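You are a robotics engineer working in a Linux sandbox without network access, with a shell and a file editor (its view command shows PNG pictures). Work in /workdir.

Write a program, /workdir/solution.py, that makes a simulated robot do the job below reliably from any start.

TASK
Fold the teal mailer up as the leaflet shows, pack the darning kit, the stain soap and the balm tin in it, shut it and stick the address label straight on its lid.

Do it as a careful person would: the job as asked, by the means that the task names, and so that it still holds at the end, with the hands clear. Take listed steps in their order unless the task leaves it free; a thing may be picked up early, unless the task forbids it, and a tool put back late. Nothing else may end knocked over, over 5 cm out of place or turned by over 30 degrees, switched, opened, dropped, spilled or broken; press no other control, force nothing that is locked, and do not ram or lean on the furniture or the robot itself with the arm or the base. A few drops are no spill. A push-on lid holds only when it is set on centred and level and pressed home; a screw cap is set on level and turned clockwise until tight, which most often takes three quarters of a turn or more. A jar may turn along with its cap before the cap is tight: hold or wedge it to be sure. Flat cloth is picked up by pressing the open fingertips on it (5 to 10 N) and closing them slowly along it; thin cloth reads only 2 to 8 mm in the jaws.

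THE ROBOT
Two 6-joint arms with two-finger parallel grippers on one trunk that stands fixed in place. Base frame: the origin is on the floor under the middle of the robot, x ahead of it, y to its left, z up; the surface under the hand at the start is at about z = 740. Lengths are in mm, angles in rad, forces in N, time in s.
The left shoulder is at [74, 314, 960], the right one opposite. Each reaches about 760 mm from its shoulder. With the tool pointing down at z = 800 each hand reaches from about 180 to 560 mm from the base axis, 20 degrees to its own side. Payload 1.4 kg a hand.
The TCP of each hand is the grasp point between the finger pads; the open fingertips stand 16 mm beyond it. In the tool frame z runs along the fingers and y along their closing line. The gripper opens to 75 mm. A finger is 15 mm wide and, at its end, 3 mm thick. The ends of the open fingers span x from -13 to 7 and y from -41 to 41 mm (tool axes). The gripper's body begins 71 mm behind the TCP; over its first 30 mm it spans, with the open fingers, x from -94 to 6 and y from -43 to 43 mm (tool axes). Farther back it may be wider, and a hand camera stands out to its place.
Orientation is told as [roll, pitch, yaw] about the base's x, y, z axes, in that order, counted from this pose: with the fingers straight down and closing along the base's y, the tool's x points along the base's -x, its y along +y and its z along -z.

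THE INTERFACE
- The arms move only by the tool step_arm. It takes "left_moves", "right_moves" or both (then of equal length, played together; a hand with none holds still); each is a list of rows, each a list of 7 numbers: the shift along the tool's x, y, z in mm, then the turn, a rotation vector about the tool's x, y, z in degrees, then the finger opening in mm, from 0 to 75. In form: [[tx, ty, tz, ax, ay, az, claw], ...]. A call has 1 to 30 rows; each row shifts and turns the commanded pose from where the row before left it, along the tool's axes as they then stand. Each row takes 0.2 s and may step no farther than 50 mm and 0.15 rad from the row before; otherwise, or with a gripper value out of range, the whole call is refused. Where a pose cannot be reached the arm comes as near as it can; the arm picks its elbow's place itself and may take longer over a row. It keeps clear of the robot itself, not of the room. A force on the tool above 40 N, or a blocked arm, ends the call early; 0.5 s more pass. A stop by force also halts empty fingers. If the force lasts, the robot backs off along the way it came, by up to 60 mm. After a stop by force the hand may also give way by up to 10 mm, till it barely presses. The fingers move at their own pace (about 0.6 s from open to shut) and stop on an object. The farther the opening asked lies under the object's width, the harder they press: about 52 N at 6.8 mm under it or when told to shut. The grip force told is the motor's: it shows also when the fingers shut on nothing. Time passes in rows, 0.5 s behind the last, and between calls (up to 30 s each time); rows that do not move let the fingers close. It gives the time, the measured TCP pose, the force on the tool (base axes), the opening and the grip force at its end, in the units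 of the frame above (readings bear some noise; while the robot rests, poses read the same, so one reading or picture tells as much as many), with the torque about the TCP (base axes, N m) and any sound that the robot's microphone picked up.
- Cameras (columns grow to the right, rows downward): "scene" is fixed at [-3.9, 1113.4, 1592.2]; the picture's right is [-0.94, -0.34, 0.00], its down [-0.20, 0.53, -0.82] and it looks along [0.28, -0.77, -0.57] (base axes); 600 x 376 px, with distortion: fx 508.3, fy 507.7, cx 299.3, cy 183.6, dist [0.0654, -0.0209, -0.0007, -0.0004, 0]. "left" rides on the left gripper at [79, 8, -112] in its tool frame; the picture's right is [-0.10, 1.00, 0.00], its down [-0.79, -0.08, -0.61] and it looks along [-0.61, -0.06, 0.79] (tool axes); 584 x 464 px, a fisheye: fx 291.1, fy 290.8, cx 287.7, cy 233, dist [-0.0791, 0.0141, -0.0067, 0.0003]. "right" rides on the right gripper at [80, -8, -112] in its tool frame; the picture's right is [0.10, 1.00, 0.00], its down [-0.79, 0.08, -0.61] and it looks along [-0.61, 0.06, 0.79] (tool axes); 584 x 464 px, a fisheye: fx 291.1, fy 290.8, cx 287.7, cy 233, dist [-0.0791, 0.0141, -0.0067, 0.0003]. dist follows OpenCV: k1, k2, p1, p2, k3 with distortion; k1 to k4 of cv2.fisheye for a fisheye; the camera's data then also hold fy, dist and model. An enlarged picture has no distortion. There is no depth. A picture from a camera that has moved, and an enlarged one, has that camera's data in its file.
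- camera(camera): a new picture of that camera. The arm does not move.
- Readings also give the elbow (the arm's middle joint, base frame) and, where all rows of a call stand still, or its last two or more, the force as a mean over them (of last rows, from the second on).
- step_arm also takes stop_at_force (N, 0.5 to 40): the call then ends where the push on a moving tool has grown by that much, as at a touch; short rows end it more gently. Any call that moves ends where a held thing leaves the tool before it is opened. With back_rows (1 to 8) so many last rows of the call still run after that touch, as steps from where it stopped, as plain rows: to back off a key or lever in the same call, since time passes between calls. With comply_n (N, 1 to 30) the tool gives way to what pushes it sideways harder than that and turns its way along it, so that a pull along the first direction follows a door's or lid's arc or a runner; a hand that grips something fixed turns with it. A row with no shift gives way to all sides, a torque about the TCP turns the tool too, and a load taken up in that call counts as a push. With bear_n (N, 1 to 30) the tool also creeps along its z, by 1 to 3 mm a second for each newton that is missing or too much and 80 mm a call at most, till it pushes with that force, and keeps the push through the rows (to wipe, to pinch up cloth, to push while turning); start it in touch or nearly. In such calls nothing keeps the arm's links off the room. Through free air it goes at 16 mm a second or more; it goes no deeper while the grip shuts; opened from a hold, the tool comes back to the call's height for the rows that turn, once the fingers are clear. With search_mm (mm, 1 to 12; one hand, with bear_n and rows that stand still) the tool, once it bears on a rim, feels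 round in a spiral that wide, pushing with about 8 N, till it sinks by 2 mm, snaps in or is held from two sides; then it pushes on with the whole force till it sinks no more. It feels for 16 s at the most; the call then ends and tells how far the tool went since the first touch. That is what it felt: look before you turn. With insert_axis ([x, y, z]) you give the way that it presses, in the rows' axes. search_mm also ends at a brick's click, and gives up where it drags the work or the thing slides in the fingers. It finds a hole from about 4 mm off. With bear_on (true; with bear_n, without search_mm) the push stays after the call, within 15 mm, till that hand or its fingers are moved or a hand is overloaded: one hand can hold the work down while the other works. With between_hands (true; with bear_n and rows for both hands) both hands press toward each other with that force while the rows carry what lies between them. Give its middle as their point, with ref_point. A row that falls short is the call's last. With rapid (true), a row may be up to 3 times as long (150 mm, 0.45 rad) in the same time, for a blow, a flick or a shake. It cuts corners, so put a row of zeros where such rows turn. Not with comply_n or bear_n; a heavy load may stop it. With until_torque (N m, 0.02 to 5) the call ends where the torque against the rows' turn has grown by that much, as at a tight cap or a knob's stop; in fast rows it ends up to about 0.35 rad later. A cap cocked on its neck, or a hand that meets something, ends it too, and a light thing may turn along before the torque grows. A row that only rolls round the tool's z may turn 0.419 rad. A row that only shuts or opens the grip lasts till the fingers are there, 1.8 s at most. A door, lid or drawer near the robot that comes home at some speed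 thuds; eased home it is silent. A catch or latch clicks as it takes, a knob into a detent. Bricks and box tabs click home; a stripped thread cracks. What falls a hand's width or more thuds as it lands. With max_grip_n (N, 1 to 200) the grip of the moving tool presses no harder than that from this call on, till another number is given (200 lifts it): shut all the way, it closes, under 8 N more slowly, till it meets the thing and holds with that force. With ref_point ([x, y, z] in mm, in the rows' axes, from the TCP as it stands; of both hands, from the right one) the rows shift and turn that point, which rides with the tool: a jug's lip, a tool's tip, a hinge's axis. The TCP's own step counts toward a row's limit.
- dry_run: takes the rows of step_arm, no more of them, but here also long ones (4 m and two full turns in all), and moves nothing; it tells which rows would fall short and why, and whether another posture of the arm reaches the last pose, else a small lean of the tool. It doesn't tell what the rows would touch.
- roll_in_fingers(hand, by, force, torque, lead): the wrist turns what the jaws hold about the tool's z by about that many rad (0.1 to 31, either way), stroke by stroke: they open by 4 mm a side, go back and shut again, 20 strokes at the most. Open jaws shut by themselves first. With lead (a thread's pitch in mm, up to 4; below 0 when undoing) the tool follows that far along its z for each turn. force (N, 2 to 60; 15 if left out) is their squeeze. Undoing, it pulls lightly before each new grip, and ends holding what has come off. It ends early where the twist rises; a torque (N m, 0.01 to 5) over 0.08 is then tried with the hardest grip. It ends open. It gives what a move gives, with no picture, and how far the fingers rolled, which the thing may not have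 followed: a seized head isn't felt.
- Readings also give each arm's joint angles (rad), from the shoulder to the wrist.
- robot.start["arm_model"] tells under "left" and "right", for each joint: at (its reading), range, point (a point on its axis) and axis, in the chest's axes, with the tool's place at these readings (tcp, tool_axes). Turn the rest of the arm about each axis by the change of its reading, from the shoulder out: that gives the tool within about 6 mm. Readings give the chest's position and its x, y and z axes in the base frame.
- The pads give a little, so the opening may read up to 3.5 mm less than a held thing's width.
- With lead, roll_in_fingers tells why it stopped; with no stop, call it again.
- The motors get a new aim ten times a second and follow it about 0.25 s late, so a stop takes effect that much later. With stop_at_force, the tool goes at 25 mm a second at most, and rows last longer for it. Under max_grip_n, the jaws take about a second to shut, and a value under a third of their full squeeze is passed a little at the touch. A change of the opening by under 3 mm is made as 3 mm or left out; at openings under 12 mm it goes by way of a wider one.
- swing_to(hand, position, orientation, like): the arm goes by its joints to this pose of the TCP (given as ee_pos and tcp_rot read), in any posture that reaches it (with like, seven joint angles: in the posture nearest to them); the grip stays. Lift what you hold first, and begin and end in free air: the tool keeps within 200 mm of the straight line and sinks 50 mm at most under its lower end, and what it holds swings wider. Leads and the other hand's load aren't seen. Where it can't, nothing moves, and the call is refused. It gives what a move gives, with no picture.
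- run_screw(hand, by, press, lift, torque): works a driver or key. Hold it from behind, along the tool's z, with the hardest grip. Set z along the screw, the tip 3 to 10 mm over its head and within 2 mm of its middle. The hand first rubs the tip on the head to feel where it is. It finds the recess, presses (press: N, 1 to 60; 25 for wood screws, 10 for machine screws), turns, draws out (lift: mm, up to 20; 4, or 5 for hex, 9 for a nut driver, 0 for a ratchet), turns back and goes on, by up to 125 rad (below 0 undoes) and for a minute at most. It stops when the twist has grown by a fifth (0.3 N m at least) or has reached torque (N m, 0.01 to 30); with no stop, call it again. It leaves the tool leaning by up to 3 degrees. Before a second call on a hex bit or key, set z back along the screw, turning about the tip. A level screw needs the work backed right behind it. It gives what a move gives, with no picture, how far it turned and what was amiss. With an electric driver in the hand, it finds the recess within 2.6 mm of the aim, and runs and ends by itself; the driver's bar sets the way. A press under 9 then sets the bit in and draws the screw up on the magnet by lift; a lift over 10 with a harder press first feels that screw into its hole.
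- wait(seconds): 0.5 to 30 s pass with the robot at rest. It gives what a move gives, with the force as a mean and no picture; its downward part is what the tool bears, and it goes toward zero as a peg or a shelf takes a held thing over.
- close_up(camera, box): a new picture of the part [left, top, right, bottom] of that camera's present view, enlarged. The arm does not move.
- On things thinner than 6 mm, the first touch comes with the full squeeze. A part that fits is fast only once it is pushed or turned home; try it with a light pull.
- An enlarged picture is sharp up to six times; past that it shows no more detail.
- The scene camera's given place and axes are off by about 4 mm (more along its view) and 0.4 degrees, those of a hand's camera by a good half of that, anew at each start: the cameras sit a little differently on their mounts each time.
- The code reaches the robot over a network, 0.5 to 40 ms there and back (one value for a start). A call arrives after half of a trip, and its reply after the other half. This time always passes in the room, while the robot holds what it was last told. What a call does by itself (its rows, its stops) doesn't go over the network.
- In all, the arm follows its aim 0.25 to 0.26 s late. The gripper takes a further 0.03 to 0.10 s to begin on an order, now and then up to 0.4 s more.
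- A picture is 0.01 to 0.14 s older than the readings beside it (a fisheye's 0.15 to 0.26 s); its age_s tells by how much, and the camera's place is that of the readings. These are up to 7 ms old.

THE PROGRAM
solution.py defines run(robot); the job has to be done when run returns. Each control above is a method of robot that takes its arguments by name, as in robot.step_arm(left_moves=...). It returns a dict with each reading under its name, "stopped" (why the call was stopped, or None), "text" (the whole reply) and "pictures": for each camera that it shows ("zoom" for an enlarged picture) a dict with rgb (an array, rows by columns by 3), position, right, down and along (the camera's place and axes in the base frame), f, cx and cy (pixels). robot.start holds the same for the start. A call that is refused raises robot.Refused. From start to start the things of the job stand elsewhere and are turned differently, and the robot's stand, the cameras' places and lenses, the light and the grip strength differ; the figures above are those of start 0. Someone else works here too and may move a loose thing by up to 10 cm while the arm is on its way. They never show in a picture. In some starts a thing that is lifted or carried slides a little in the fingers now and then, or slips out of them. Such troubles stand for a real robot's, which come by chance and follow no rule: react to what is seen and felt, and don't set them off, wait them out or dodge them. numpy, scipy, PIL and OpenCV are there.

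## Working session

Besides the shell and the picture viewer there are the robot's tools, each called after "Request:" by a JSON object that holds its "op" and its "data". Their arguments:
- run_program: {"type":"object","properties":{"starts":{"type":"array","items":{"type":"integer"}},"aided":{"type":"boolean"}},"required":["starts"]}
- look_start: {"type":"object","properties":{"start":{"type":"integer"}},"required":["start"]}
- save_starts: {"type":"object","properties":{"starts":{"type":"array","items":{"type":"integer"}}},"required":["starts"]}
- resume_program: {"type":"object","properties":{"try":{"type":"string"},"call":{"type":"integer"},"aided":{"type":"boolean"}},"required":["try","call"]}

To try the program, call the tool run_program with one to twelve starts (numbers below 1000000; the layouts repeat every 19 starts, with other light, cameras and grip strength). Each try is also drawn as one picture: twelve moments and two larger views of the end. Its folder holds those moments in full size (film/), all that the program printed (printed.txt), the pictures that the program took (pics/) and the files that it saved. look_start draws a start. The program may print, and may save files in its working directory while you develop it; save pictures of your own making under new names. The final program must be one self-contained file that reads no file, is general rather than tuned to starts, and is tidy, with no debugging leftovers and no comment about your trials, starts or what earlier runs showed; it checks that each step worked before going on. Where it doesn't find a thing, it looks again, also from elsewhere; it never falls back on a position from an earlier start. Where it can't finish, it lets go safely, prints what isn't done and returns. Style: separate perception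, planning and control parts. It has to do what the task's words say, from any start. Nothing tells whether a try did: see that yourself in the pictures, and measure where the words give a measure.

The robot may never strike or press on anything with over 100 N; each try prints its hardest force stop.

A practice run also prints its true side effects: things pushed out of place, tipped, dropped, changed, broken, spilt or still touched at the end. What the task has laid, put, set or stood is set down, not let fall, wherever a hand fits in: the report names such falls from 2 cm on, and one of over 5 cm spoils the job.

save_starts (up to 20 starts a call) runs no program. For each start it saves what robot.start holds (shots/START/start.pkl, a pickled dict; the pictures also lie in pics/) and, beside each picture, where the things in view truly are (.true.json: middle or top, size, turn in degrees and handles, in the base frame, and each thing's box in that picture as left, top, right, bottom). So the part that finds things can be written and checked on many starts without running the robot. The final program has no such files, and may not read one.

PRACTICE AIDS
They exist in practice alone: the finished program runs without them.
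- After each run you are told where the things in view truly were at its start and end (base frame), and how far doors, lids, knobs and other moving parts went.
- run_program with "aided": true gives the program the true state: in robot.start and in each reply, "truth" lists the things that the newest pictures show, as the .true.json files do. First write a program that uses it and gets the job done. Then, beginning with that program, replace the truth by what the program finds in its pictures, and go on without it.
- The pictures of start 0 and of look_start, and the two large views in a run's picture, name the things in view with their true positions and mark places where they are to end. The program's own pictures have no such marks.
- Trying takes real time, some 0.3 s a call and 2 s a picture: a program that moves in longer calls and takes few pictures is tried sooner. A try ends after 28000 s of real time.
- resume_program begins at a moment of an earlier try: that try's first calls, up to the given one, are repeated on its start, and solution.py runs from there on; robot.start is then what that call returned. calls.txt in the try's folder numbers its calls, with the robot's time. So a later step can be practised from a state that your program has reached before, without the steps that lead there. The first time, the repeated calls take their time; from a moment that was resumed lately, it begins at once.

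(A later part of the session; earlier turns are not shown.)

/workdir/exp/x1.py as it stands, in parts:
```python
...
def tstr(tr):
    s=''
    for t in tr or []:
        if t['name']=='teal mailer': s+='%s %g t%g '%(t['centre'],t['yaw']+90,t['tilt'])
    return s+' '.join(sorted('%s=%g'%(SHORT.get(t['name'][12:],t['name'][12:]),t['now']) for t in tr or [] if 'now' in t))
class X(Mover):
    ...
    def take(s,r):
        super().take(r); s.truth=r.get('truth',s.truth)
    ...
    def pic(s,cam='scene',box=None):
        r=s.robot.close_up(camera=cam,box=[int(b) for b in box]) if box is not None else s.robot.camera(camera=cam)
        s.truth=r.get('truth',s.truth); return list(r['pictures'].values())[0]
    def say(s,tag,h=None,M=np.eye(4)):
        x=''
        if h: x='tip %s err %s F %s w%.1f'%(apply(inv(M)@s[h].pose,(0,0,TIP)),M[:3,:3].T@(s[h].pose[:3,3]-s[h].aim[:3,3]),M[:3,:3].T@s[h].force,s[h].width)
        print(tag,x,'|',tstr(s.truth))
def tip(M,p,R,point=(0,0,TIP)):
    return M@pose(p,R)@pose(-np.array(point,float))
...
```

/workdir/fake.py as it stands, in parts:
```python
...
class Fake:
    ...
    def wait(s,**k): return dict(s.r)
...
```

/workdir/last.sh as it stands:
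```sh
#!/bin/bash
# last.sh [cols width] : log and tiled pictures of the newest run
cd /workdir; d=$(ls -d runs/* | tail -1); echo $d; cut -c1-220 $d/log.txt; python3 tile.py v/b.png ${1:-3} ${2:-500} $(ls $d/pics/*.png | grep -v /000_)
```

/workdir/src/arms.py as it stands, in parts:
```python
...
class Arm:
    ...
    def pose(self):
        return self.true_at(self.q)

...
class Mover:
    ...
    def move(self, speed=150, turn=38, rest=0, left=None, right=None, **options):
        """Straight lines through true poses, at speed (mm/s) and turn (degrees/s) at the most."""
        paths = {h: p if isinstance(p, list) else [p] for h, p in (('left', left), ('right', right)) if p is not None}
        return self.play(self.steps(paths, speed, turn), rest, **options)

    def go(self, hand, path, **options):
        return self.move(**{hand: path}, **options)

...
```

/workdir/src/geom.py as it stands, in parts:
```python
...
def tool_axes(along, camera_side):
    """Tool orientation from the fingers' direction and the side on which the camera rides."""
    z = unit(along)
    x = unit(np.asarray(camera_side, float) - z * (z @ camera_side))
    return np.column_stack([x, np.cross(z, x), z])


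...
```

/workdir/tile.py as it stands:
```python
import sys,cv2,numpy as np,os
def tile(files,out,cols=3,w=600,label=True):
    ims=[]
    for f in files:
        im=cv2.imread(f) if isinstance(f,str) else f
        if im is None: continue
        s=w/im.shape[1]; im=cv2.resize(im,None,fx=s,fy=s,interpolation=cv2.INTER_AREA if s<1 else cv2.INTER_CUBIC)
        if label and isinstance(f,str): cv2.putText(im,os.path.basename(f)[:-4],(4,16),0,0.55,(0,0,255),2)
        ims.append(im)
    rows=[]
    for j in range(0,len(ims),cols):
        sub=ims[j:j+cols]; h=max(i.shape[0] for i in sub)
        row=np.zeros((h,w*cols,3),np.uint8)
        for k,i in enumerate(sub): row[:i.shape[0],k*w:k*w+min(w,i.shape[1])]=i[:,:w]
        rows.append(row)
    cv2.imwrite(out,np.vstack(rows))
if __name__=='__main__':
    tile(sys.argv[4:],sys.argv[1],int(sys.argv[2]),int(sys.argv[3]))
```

Request:
{"op": "run_program", "data": {"starts": [9], "aided": true}}

```text
start 9: the program ran to its end; ended at 91 s after 30 calls; force stops 0; side effects: care parcel is still touched; picture: runs/011_start9/film.png
truly, at the start (base frame, mm): teal mailer middle [436.0, 37.0, 741.0], turned -104.0 degrees; darning kit middle [434.0, 381.0, 748.0], turned -53.0 degrees; teal mailer inside top [440.0, 36.0, 743.0], turned -104.0 degrees; stain soap middle [655.0, 276.0, 748.0], turned -172.0 degrees; balm tin middle [629.0, 367.0, 748.0], turned 85.0 degrees; address label middle [432.0, -355.0, 815.0], turned -90.0 degrees; teal mailer left front ear middle [373.0, 185.0, 741.0], turned to -0.0 degrees (shut 90.0, open 0.0); label feeder middle [470.0, -354.0, 777.0], turned -90.0 degrees; teal mailer left wall top middle [478.0, 207.0, 741.0], turned to 0.0 degrees (shut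 90.0, open 0.0); teal mailer left inner wall middle [486.0, 243.0, 741.0], turned to 0.0 degrees (shut 90.0, open 0.0); teal mailer left outer wall middle [469.0, 171.0, 741.0], turned to 0.0 degrees (shut 90.0, open 0.0); teal mailer front wall middle [341.0, 60.0, 741.0], turned to 0.0 degrees (shut 90.0, open 0.0); teal mailer right inner wall middle [385.0, -168.0, 741.0], turned to 0.0 degrees (shut 90.0, open 0.0); teal mailer left back ear middle [560.0, 139.0, 741.0], turned to 0.0 degrees (shut 90.0, open 0.0); teal mailer right wall top middle [394.0, -133.0, 741.0], turned to 0.0 degrees (shut 90.0, open 0.0); teal mailer right front ear middle [311.0, -65.0, 741.0], turned to -0.0 degrees (shut 90.0, open 0.0)
truly, at the end (base frame, mm): teal mailer middle [419.0, 15.0, 741.0], turned -100.0 degrees; darning kit middle [434.0, 381.0, 748.0], turned -53.0 degrees; teal mailer inside top [422.0, 14.0, 743.0], turned -100.0 degrees; stain soap middle [655.0, 276.0, 748.0], turned -172.0 degrees; balm tin middle [629.0, 367.0, 748.0], turned 85.0 degrees; address label middle [432.0, -355.0, 815.0], turned -90.0 degrees; teal mailer front wall middle [322.0, 31.0, 742.0], turned to 1.3 degrees (shut 90.0, open 0.0); teal mailer left outer wall middle [441.0, 150.0, 741.0], turned to 0.0 degrees (shut 90.0, open 0.0); teal mailer right front ear middle [302.0, -96.0, 742.0], turned to 0.0 degrees (shut 90.0, open 0.0); teal mailer left back ear middle [535.0, 126.0, 742.0], turned to 0.0 degrees (shut 90.0, open 0.0); teal mailer back wall middle [515.0, -1.0, 741.0], turned to 0.0 degrees (shut 90.0, open 0.0); teal mailer left wall top middle [447.0, 187.0, 742.0], turned to 0.0 degrees (shut 90.0, open 0.0); teal mailer left front ear middle [344.0, 158.0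, 742.0], turned to 0.0 degrees (shut 90.0, open 0.0); teal mailer left inner wall middle [453.0, 224.0, 742.0], turned to -0.0 degrees (shut 90.0, open 0.0); teal mailer right outer wall middle [396.0, -121.0, 742.0], turned to -0.0 degrees (shut 90.0, open 0.0); teal mailer left lid wing middle [631.0, 98.0, 742.0], turned to 0.0 degrees (shut 90.0, open 0.0)
truly, parts that move: teal mailer left front ear turns from 90 (shut) to 0 (open) degrees: -0 at the start, -0 to -0 on the way, 0 at the end; teal mailer left wall top turns from 90 (shut) to 0 (open) degrees: 0 at the start, 0 to 0 on the way, 0 at the end; teal mailer left inner wall turns from 90 (shut) to 0 (open) degrees: 0 at the start, 0 to 0 on the way, -0 at the end; teal mailer left outer wall turns from 90 (shut) to 0 (open) degrees: 0 at the start, 0 to 0 on the way, 0 at the end; teal mailer front wall turns from 90 (shut) to 0 (open) degrees: 0 at the start, 0 to 1.3 on the way, 1.3 at the end; teal mailer right inner wall turns from 90 (shut) to 0 (open) degrees: 0 at the start, 0 to 0 on the way, -0 at the end; teal mailer left back ear turns from 90 (shut) to 0 (open) degrees: 0 at the start, 0 to 0 on the way, 0 at the end; teal mailer right wall top turns from 90 (shut) to 0 (open) degrees: 0 at the start, 0 to 0 on the way, 0 at the end
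```

```bash
/workdir/last.sh 2 600 | sed 's/ [a-z]*=-\?0\b//g'
```

```text
runs/011_start9
drag tip [50.2 88.4  5.5] err [28.5 -1.2 16.9] F [4.  1.1 3.8] w0.0 | [417.0, 18.0, 741.0] -11 t0 F=0
drag tip [ 37.9 -76.5   3. ] err [17.1 12.7 14.4] F [1.6 1.  3.2] w0.0 | [417.0, 18.0, 741.0] -11 t0 F=0
hold tip [32.8 60.1  5.9] err [ 2.4  0.3 20.7] F [-4.4  2.1  7.8] w0.0 | [416.0, 17.0, 741.0] -11 t0 B=-0 F=0 L=0
up tip [-122.6  -62.6    7.5] err [-2.5 -2.5 -2.4] F [-0.7 -2.7  1. ] w0.0 | [418.0, 15.0, 741.0] -9 t0 B=0 F=1.3
30 tip [-106.2  -61.6   15.6] err [-1.2 -1.5 -3.4] F [-0.5 -0.2 -1. ] w0.0 | [418.0, 15.0, 741.0] -9 t0 B=0 F=1.3
  rel tip [-120.9  -58.2    9.4] err [1.1 1.7 4.4] F [0.6 0.1 1.1] w0.0 | [418.0, 15.0, 741.0] -9 t0 B=0 F=1.3
45 tip [-99.  -61.8  26.4] err [-0.4 -1.7 -2.6] F [-0.6 -0.5 -1.1] w0.0 | [418.0, 15.0, 741.0] -9 t0 B=0 F=1.3
  rel tip [-121.1  -59.3    7.3] err [1.  0.7 2.3] F [0.4 0.7 0.6] w0.0 | [418.0, 15.0, 741.0] -9 t0 B=0 F=1.3
60 tip [-91.1 -61.9  33.2] err [-1.1 -1.8 -3.8] F [-0.  -0.3 -1.2] w0.0 | [418.0, 15.0, 741.0] -9 t0 B=0 F=1.3
  rel tip [-121.7  -59.2    7.6] err [0.4 0.7 2.6] F [0.2 0.1 1.5] w0.0 | [418.0, 15.0, 741.0] -9 t0 B=0 F=1.3
90 tip [-68.4 -61.6  42. ] err [-0.5 -1.4 -3. ] F [-0.9 -1.  -0.6] w0.0 | [418.0, 15.0, 741.0] -9 t0 B=0 F=1.3
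  rel tip [-120.8  -58.4    6.7] err [1.2 1.5 1.7] F [ 0.1 -0.8  1.3] w0.0 | [418.0, 15.0, 741.0] -9 t0 B=0 F=1.3
110 tip [-52.7 -60.4  44.7] err [-0.4 -0.4  1.1] F [-1.6 -2.3  0.6] w0.0 | [418.0, 15.0, 741.0] -9 t0 B=0 F=1.3
  rel tip [-121.   -58.9    7.7] err [1.  1.  2.7] F [0.2 0.5 0.8] w0.0 | [418.0, 15.0, 741.0] -9 t0 B=0 F=1.3
130 tip [-38.9 -61.6  37.1] err [-0.8 -1.5  0. ] F [-1.4 -2.4  0.5] w0.0 | [418.0, 15.0, 741.0] -9 t0 B=0 F=1.3
  rel tip [-120.6  -58.8    7.2] err [1.4 1.  2.2] F [0.4 0.4 0.6] w0.0 | [418.0, 15.0, 741.0] -9 t0 B=0 F=1.3
150 tip [-29.2 -61.6  26.8] err [-2.2 -1.4  0.8] F [-1.3 -1.5  0.7] w0.0 | [418.0, 15.0, 741.0] -9 t0 B=0 F=1.3
  rel tip [-122.5  -58.1    6.7] err [-0.5  1.8  1.8] F [0.5 0.7 0.8] w0.0 | [418.0, 15.0, 741.0] -9 t0 B=0 F=1.3
10s  | [418.0, 15.0, 741.0] -9 t0 B=0 F=1.3
30s  | [419.0, 15.0, 741.0] -10 t0 B=0 F=1.3
```

View /workdir/v/b.png

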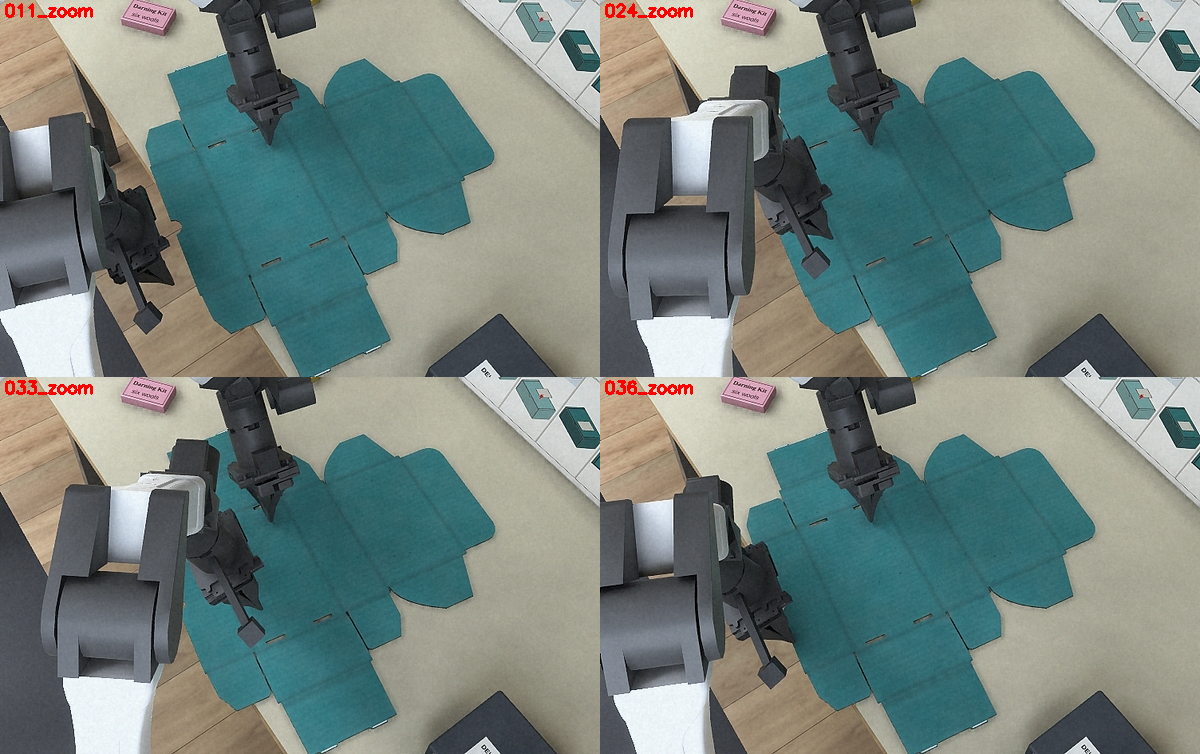

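```bash
cd /workdir; sed -i "s/for t in tr or \[\] if 'now' in t))/for t in tr or [] if 'now' in t and abs(t['now'])>0.25))/" exp/x1.py
cat > solution.py <<'E'
import sys; sys.path.insert(0,'/workdir/exp')
from x1 import *
def run(robot):
    x=X(robot); M=x.M(); BOX=[180,150,440,376]
    RR=tool_axes((0.3,.2,-1),(-1,0,0)); RL=tool_axes((0.3,-.2,-1),(-1,0,0))
    x['left'].opening=0; x['right'].opening=0
    def both(M,z,X=84,Y=170,**k): x.move(right=tip(M,(X,-Y,z),RR),left=tip(M,(X,Y,z),RL),**k)
    both(M,90);both(M,15,rest=1);both(M,-3,rest=1,speed=40);both(M,-3,70,163,speed=40)
    G=pose((385,0,740)); both(G,-3,68,162,speed=60,turn=15,rest=2); x.say('drag','left',G);x.say('drag','right',G)
    both(G,40,80,170)
    M=x.M()
    RL=tool_axes((0,-.8,-1),(0,1,0))
    RR=tool_axes((.4,0,-1),(0,-1,0))
    x.move(left=tip(M,(30,60,40),RL),right=tip(M,(-100,-90,60),RR))
    x.move(left=tip(M,(30,60,15),RL),right=tip(M,(-155,-60,30),RR))
    x.move(left=tip(M,(30,60,-15),RL),right=tip(M,(-150,-60,-30),RR),speed=60,rest=1)
    x.say('hold','left',M); x.pic('scene',BOX)
    def arc(a,r=40): return tip(M,(-64-r*np.cos(np.radians(a))-4*np.sin(np.radians(a)),-60,r*np.sin(np.radians(a))-4*np.cos(np.radians(a))),RR)
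    x.go('right',tip(M,(-118,-60,-25),RR),speed=50,rest=1); x.say('in','right',M)
    x.go('right',tip(M,(-105,-60,8),RR),speed=50,rest=1); x.say('up','right',M)
    for a in (30,45,60,90,110,130,150):
        x.go('right',[arc(b) for b in range(30,a+1,15)]+[arc(a)],rest=2,speed=80); x.say(a,'right',M)
        if a in(90,150): x.pic('scene',BOX)
        x.go('right',[arc(b) for b in range(a,19,-15)]+[tip(M,(-112,-60,-3),RR)],rest=2,speed=80); x.say('  rel','right',M)
    x.pic('scene',BOX)
    x.take(robot.wait(seconds=10)); x.say('10s')
    x.take(robot.wait(seconds=30)); x.say('30s')
E
python3 fake.py
```

```text
ok 29 calls 50 s
```

Request:
{"op": "run_program", "data": {"starts": [9], "aided": true}}

```text
start 9: the program ran to its end; ended at 91 s after 31 calls; force stops 0; side effects: care parcel front is still touched; picture: runs/012_start9/film.png
truly, at the start (base frame, mm): teal mailer middle [436.0, 37.0, 741.0], turned -104.0 degrees; darning kit middle [434.0, 381.0, 748.0], turned -53.0 degrees; teal mailer inside top [440.0, 36.0, 743.0], turned -104.0 degrees; stain soap middle [655.0, 276.0, 748.0], turned -172.0 degrees; balm tin middle [629.0, 367.0, 748.0], turned 85.0 degrees; address label middle [432.0, -355.0, 815.0], turned -90.0 degrees; teal mailer left front ear middle [373.0, 185.0, 741.0], turned to -0.0 degrees (shut 90.0, open 0.0); label feeder middle [470.0, -354.0, 777.0], turned -90.0 degrees; teal mailer left wall top middle [478.0, 207.0, 741.0], turned to 0.0 degrees (shut 90.0, open 0.0); teal mailer left inner wall middle [486.0, 243.0, 741.0], turned to 0.0 degrees (shut 90.0, open 0.0); teal mailer left outer wall middle [469.0, 171.0, 741.0], turned to 0.0 degrees (shut 90.0, open 0.0); teal mailer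 front wall middle [341.0, 60.0, 741.0], turned to 0.0 degrees (shut 90.0, open 0.0); teal mailer right inner wall middle [385.0, -168.0, 741.0], turned to 0.0 degrees (shut 90.0, open 0.0); teal mailer left back ear middle [560.0, 139.0, 741.0], turned to 0.0 degrees (shut 90.0, open 0.0); teal mailer right wall top middle [394.0, -133.0, 741.0], turned to 0.0 degrees (shut 90.0, open 0.0); teal mailer right front ear middle [311.0, -65.0, 741.0], turned to -0.0 degrees (shut 90.0, open 0.0)
truly, at the end (base frame, mm): teal mailer middle [389.0, 9.0, 744.0], turned -90.0 degrees; darning kit middle [434.0, 381.0, 748.0], turned -53.0 degrees; teal mailer inside top [393.0, 9.0, 746.0], turned -90.0 degrees; stain soap middle [655.0, 276.0, 748.0], turned -172.0 degrees; balm tin middle [629.0, 367.0, 748.0], turned 85.0 degrees; address label middle [432.0, -355.0, 815.0], turned -90.0 degrees; teal mailer front wall middle [292.0, 8.0, 740.0], turned to -11.3 degrees (shut 90.0, open 0.0); teal mailer right front ear middle [293.0, -120.0, 740.0], turned to 0.0 degrees (shut 90.0, open 0.0); teal mailer left outer wall middle [389.0, 146.0, 744.0], turned to -0.1 degrees (shut 90.0, open 0.0); teal mailer left back ear middle [485.0, 138.0, 742.0], turned to 0.1 degrees (shut 90.0, open 0.0); teal mailer back wall middle [487.0, 9.0, 742.0], turned to 0.4 degrees (shut 90.0, open 0.0); teal mailer left wall top middle [389.0, 184.0, 744.0], turned to 0.1 degrees (shut 90.0, open 0.0); teal mailer left front ear middle [293.0, 137.0, 740.0], turned to 0.0 degrees (shut 90.0, open 0.0); teal mailer right outer wall middle [389.0, -129.0, 744.0], turned to -0.1 degrees (shut 90.0, open 0.0); teal mailer left inner wall middle [389.0, 220.0, 744.0], turned to -0.0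 degrees (shut 90.0, open 0.0); teal mailer right wall top middle [389.0, -166.0, 744.0], turned to 0.0 degrees (shut 90.0, open 0.0)
truly, parts that move: teal mailer left front ear turns from 90 (shut) to 0 (open) degrees: -0 at the start, -0 to -0 on the way, 0 at the end; teal mailer left wall top turns from 90 (shut) to 0 (open) degrees: 0 at the start, 0 to 0.1 on the way, 0.1 at the end; teal mailer left inner wall turns from 90 (shut) to 0 (open) degrees: 0 at the start, 0 to 0 on the way, -0 at the end; teal mailer left outer wall turns from 90 (shut) to 0 (open) degrees: 0 at the start, -0.1 to 0 on the way, -0.1 at the end; teal mailer front wall turns from 90 (shut) to 0 (open) degrees: 0 at the start, -29.7 to 0 on the way, -11.3 at the end; teal mailer right inner wall turns from 90 (shut) to 0 (open) degrees: 0 at the start, 0 to 0 on the way, 0 at the end; teal mailer left back ear turns from 90 (shut) to 0 (open) degrees: 0 at the start, 0 to 0.1 on the way, 0.1 at the end; teal mailer right wall top turns from 90 (shut) to 0 (open) degrees: 0 at the start, 0 to 0 on the way, 0 at the end
```

```bash
/workdir/last.sh 2 500
```

```text
runs/012_start9
drag tip [ 80.8 166.1   2. ] err [12.   4.1  4.7] F [3.4 0.1 1. ] w0.0 | [392.0, 9.0, 742.0] -1 t0 
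drag tip [  79.1 -155.2    0.8] err [10.6  6.6  3.6] F [2.  1.  0.6] w0.0 | [392.0, 9.0, 742.0] -1 t0 
   STOP None ["right hand out of reach, approached as far as the arm can: row 3 (row 3: the arm would meet the robot's body; short by 15.0 mm and 0.0 rad)"]
   STOP None ["right hand out of reach, approached as far as the arm can: row 1 (row 1: the arm would meet the robot's body; short by 10.0 mm and 0.0 rad)"]
hold tip [30.9 60.8 11.4] err [0.5 0.9 0.3] F [ 1.5  0.  -0.1] w0.0 | [387.0, 7.0, 742.0] 0 t0 
in tip [-125.9  -63.6  -20. ] err [-7.7 -3.4  5.1] F [-4.  -0.7  7. ] w0.0 | [385.0, 8.0, 747.0] 0 t3 B=1.7 F=-29.7
up tip [-109.6  -59.8    3.4] err [-4.3  0.2 -4.4] F [-0.7  0.4 -0.8] w0.0 | [389.0, 9.0, 744.0] 0 t1 B=0.4 F=-11.1
30 tip [-103.4  -59.2   11.4] err [-2.6  0.7 -5.1] F [ 0.1  0.3 -1.2] w0.0 | [389.0, 9.0, 744.0] 0 t1 B=0.4 F=-11.1
  rel tip [-109.8  -57.8   -3.1] err [ 2.2  2.1 -0.1] F [0.6 0.3 2.6] w0.0 | [389.0, 9.0, 744.0] 0 t1 B=0.4 F=-12.1
45 tip [-96.7 -59.9  21.1] err [-1.6  0.1 -4.3] F [-0.6 -0.1 -1.4] w0.0 | [389.0, 9.0, 744.0] 0 t1 B=0.4 F=-11.2
  rel tip [-111.2  -59.4   -2.7] err [0.8 0.6 0.3] F [ 0.9 -0.1  1.2] w0.0 | [389.0, 9.0, 744.0] 0 t1 B=0.4 F=-11.3
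60 tip [-88.8 -60.4  27. ] err [-1.3 -0.3 -5.7] F [-0.5 -0.2 -0.8] w0.0 | [389.0, 9.0, 744.0] 0 t1 B=0.4 F=-11.3
  rel tip [-110.3  -57.9   -2.6] err [1.7 2.  0.4] F [ 0.3 -0.3  2. ] w0.0 | [389.0, 9.0, 744.0] 0 t1 B=0.4 F=-11.6
90 tip [-67.9 -60.4  37.9] err [ 0.  -0.4 -2.1] F [-1.1 -1.1  0. ] w0.0 | [389.0, 9.0, 744.0] 0 t1 B=0.4 F=-11.2
  rel tip [-111.   -59.5   -2.5] err [1.  0.4 0.5] F [ 0.2 -0.2  1.4] w0.0 | [389.0, 9.0, 744.0] 0 t1 B=0.4 F=-11.2
110 tip [-52.9 -59.6  37.3] err [ 1.1  0.5 -1.6] F [-1.8 -1.6  0.5] w0.0 | [389.0, 9.0, 744.0] 0 t1 B=0.4 F=-11.2
  rel tip [-110.3  -59.3   -2.8] err [1.6 0.7 0.2] F [ 0.7 -0.7  1.7] w0.0 | [389.0, 9.0, 744.0] 0 t1 B=0.4 F=-11.8
130 tip [-43.4 -61.9  31.5] err [-2.  -1.7 -1.7] F [-1.3 -1.4  0.3] w0.0 | [389.0, 9.0, 744.0] 0 t1 B=0.4 F=-11.2
  rel tip [-110.5  -58.7   -2.5] err [1.5 1.2 0.5] F [ 0.3 -0.5  1.9] w0.0 | [389.0, 9.0, 744.0] 0 t1 B=0.4 F=-11.3
150 tip [-32.8 -61.3  22.3] err [-1.4 -1.1 -1.1] F [-1.8 -1.7  0.8] w0.0 | [389.0, 9.0, 744.0] 0 t1 B=0.4 F=-11.3
  rel tip [-110.6  -59.8   -2.6] err [1.4 0.1 0.4] F [ 0.4 -0.1  1.7] w0.0 | [389.0, 9.0, 744.0] 0 t1 B=0.4 F=-11.3
10s  | [389.0, 9.0, 744.0] 0 t1 B=0.4 F=-11.3
30s  | [389.0, 9.0, 744.0] 0 t1 B=0.4 F=-11.3
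```

View /workdir/v/b.png

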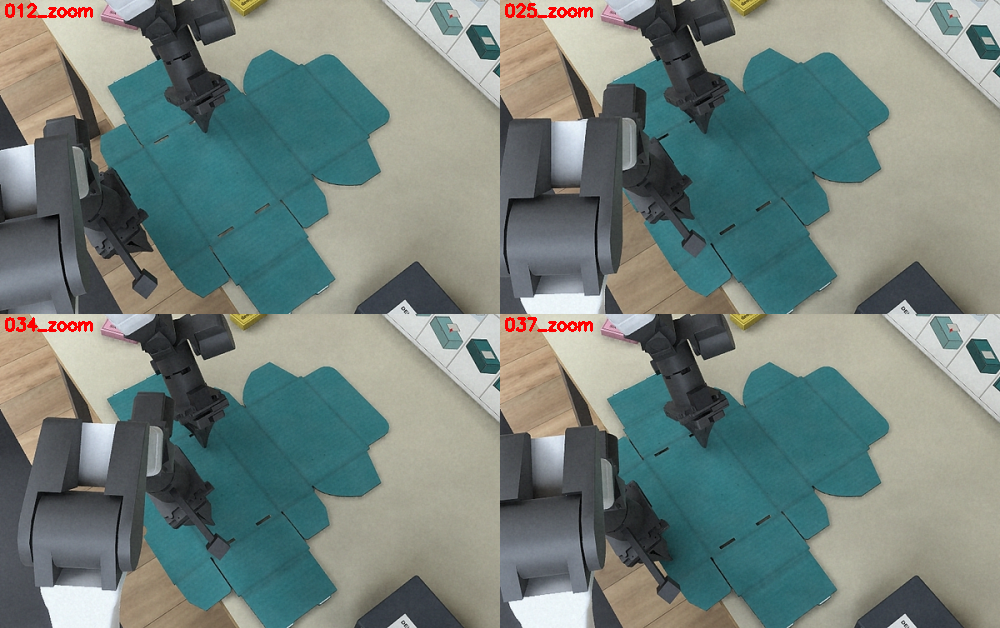

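```bash
cd /workdir && ls && cat src/geom.py src/camera.py
```

```text
exp
fake.py
fit0.py
fit1.py
fit2.py
g1.py
g2.py
last.sh
pics
rect.py
runs
shots
solution.py
src
start0
t.out
t.py
tile.py
v
import numpy as np
from scipy.spatial.transform import Rotation

DOWN = np.diag([-1.0, 1.0, -1.0])
EX, EY, EZ = np.eye(3)


def vec(*a):
    return np.array(a, float)


def unit(v):
    return np.asarray(v, float) / np.linalg.norm(v)


def rot(axis, deg):
    return Rotation.from_rotvec(unit(axis) * np.radians(deg)).as_matrix()


def rotvec(R):
    return Rotation.from_matrix(R).as_rotvec()


def exp_rot(w):
    a = np.sqrt(w[0] ** 2 + w[1] ** 2 + w[2] ** 2)
    K = np.array([[0, -w[2], w[1]], [w[2], 0, -w[0]], [-w[1], w[0], 0]])
    if a < 1e-9:
        return np.eye(3) + K
    return np.eye(3) + np.sin(a) / a * K + (1 - np.cos(a)) / a ** 2 * K @ K


def pose(p=(0, 0, 0), R=None):
    T = np.eye(4)
    T[:3, 3] = p
    if R is not None:
        T[:3, :3] = R
    return T


def inv(T):
    return pose(-T[:3, :3].T @ T[:3, 3], T[:3, :3].T)


def apply(T, P):
    return np.asarray(P, float) @ T[:3, :3].T + T[:3, 3]


def shifted(T, d):
    return pose(T[:3, 3] + d, T[:3, :3])


def hinge(point, axis, deg):
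    R = rot(axis, deg)
    return pose(np.asarray(point, float) - R @ point, R)


def blend(A, B, s):
    w = rotvec(A[:3, :3].T @ B[:3, :3])
    return pose(A[:3, 3] + s * (B[:3, 3] - A[:3, 3]), A[:3, :3] @ exp_rot(s * w))


def gap(A, B):
    """Distance (mm) and angle (degrees) between two poses."""
    return (np.linalg.norm(A[:3, 3] - B[:3, 3]),
            np.degrees(np.linalg.norm(rotvec(A[:3, :3].T @ B[:3, :3]))))


def heading(T):
    return np.degrees(np.arctan2(T[1, 0], T[0, 0]))


def wrap(deg, period=360.0):
    return (deg + period / 2) % period - period / 2


def tool_axes(along, camera_side):
    """Tool orientation from the fingers' direction and the side on which the camera rides."""
    z = unit(along)
    x = unit(np.asarray(camera_side, float) - z * (z @ camera_side))
    return np.column_stack([x, np.cross(z, x), z])


def from_rpy(rpy):
    return Rotation.from_euler('xyz', rpy).as_matrix() @ DOWN


def to_rpy(R):
    return Rotation.from_matrix(R @ DOWN).as_euler('xyz')


class Chain:
    """Forward and inverse kinematics of one arm, from the model that the robot tells."""
    USED = [0, 1, 3, 4, 5, 6]

    def __init__(self, model, chest):
        def pick(key):
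            return np.array(model[key], float)[self.USED]
        self.at, self.range = pick('at'), pick('range')
        self.point = pick('point') + chest
        self.axis = pick('axis') / np.linalg.norm(pick('axis'), axis=1)[:, None]
        axes = Rotation.from_matrix(np.array(model['tool_axes']).T).as_matrix()
        self.home = pose(np.array(model['tcp']) + chest, axes)

    def frames(self, q):
        """Tool pose, and a point on and the direction of each joint's axis."""
        R, t = np.eye(3), np.zeros(3)
        points, axes = np.empty((6, 3)), np.empty((6, 3))
        for i in range(6):
            points[i], axes[i] = R @ self.point[i] + t, R @ self.axis[i]
            R = R @ exp_rot(self.axis[i] * (q[i] - self.at[i]))
            t = points[i] - R @ self.point[i]
        return pose(t, R) @ self.home, points, axes

    def fk(self, q):
        return self.frames(q)[0]

    def jacobian(self, q):
        T, points, axes = self.frames(q)
        return T, np.vstack([np.cross(axes, T[:3, 3] - points).T, axes.T])

    def ik(self, T, q0, steps=40):
        """Joint angles (limits not applied) nearest to q0 for pose T, and the remaining error."""
        q = np.array(q0, float)
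        weight = vec(1, 1, 1, 200, 200, 200)
        for _ in range(steps):
            now, J = self.jacobian(q)
            e = np.r_[T[:3, 3] - now[:3, 3], rotvec(T[:3, :3] @ now[:3, :3].T)] * weight
            if np.linalg.norm(e) < 0.05:
                break
            J = J * weight[:, None]
            dq = np.linalg.solve(J.T @ J + 30 * np.eye(6), J.T @ e)
            q += dq * min(1.0, 0.4 / np.abs(dq).max())
        return q, np.linalg.norm(e)

    def margin(self, q):
        return min((q - self.range[:, 0]).min(), (self.range[:, 1] - q).min())
import cv2
import numpy as np
from geom import *


class View:
    """One picture with its camera: pose (x right, y down, z along) and lens."""

    def __init__(self, data):
        self.rgb = np.ascontiguousarray(data['rgb'])
        self.height, self.width = self.rgb.shape[:2]
        axes = np.column_stack([data['right'], data['down'], data['along']])
        self.pose = pose(data['position'], Rotation.from_matrix(axes).as_matrix())
        self.f = vec(data['f'], data.get('fy', data['f']))
        self.centre = vec(data['cx'], data['cy'])
        self.fisheye = data.get('model') == 'fisheye'
        self.dist = np.array(data.get('dist', np.zeros(5)), float)

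    def pixels(self, P):
        """Pixels of points given in the camera's own axes."""
        x, y, z = P[..., 0], P[..., 1], P[..., 2]
        k = self.dist
        if self.fisheye:
            r = np.hypot(x, y) + 1e-9
            t = np.minimum(np.arctan2(r, z), 1.5)
            s = t * (1 + t * t * (k[0] + t * t * (k[1] + t * t * (k[2] + t * t * k[3])))) / r
            a, b = x * s, y * s
        else:
            z = np.maximum(z, 1.0)
            a, b = x / z, y / z
            r2 = np.minimum(a * a + b * b, 1.5)
            s = 1 + r2 * (k[0] + r2 * (k[1] + r2 * k[4]))
            a, b = (a * s + 2 * k[2] * a * b + k[3] * (r2 + 2 * a * a),
                    b * s + k[2] * (r2 + 2 * b * b) + 2 * k[3] * a * b)
        return np.stack([a, b], -1) * self.f + self.centre

    def project(self, P, camera=None):
        return self.pixels(apply(inv(self.pose if camera is None else camera), P))

    def rays(self, uv):
        """Unit directions of pixels, in the camera's own axes."""
        ab = (np.asarray(uv, float) - self.centre) / self.f
        k = self.dist
        if self.fisheye:
            r = np.linalg.norm(ab, axis=-1) + 1e-9
            t = r.copy()
            for _ in range(12):
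                t = np.minimum(r / (1 + t * t * (k[0] + t * t * (k[1] + t * t * (k[2] + t * t * k[3])))), 1.5)
            return np.concatenate([ab * (np.sin(t) / r)[..., None], np.cos(t)[..., None]], -1)
        d = np.concatenate([ab, np.ones(ab.shape[:-1] + (1,))], -1)
        for _ in range(6):
            d[..., :2] += (np.asarray(uv, float) - self.pixels(d * 100)) / self.f
        return d / np.linalg.norm(d, axis=-1, keepdims=True)

    def on_plane(self, uv, z):
        d = self.rays(uv) @ self.pose[:3, :3].T
        return self.pose[:3, 3] + d * ((z - self.pose[2, 3]) / np.minimum(d[..., 2:], -1e-3))

    def inside(self, uv, border=2):
        ok = ((uv[..., 0] >= border) & (uv[..., 0] < self.width - 1 - border)
              & (uv[..., 1] >= border) & (uv[..., 1] < self.height - 1 - border))
        if self.fisheye:
            ok &= np.linalg.norm((uv - self.centre) / self.f, axis=-1) < 0.94
        return ok


def sample(image, uv):
    """Bilinear samples of an image at an array of pixels."""
    flat = uv.reshape(-1, 2).astype(np.float32)
    count = len(flat)
    grid = np.zeros((-(-max(count, 1) // 1024) * 1024, 2), np.float32)
    grid[:count] = flat
    out = cv2.remap(image, grid.reshape(-1, 1024, 2), None, cv2.INTER_LINEAR, borderMode=cv2.BORDER_REPLICATE)
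    return out.reshape((-1,) + image.shape[2:])[:count].reshape(uv.shape[:-1] + image.shape[2:])
```

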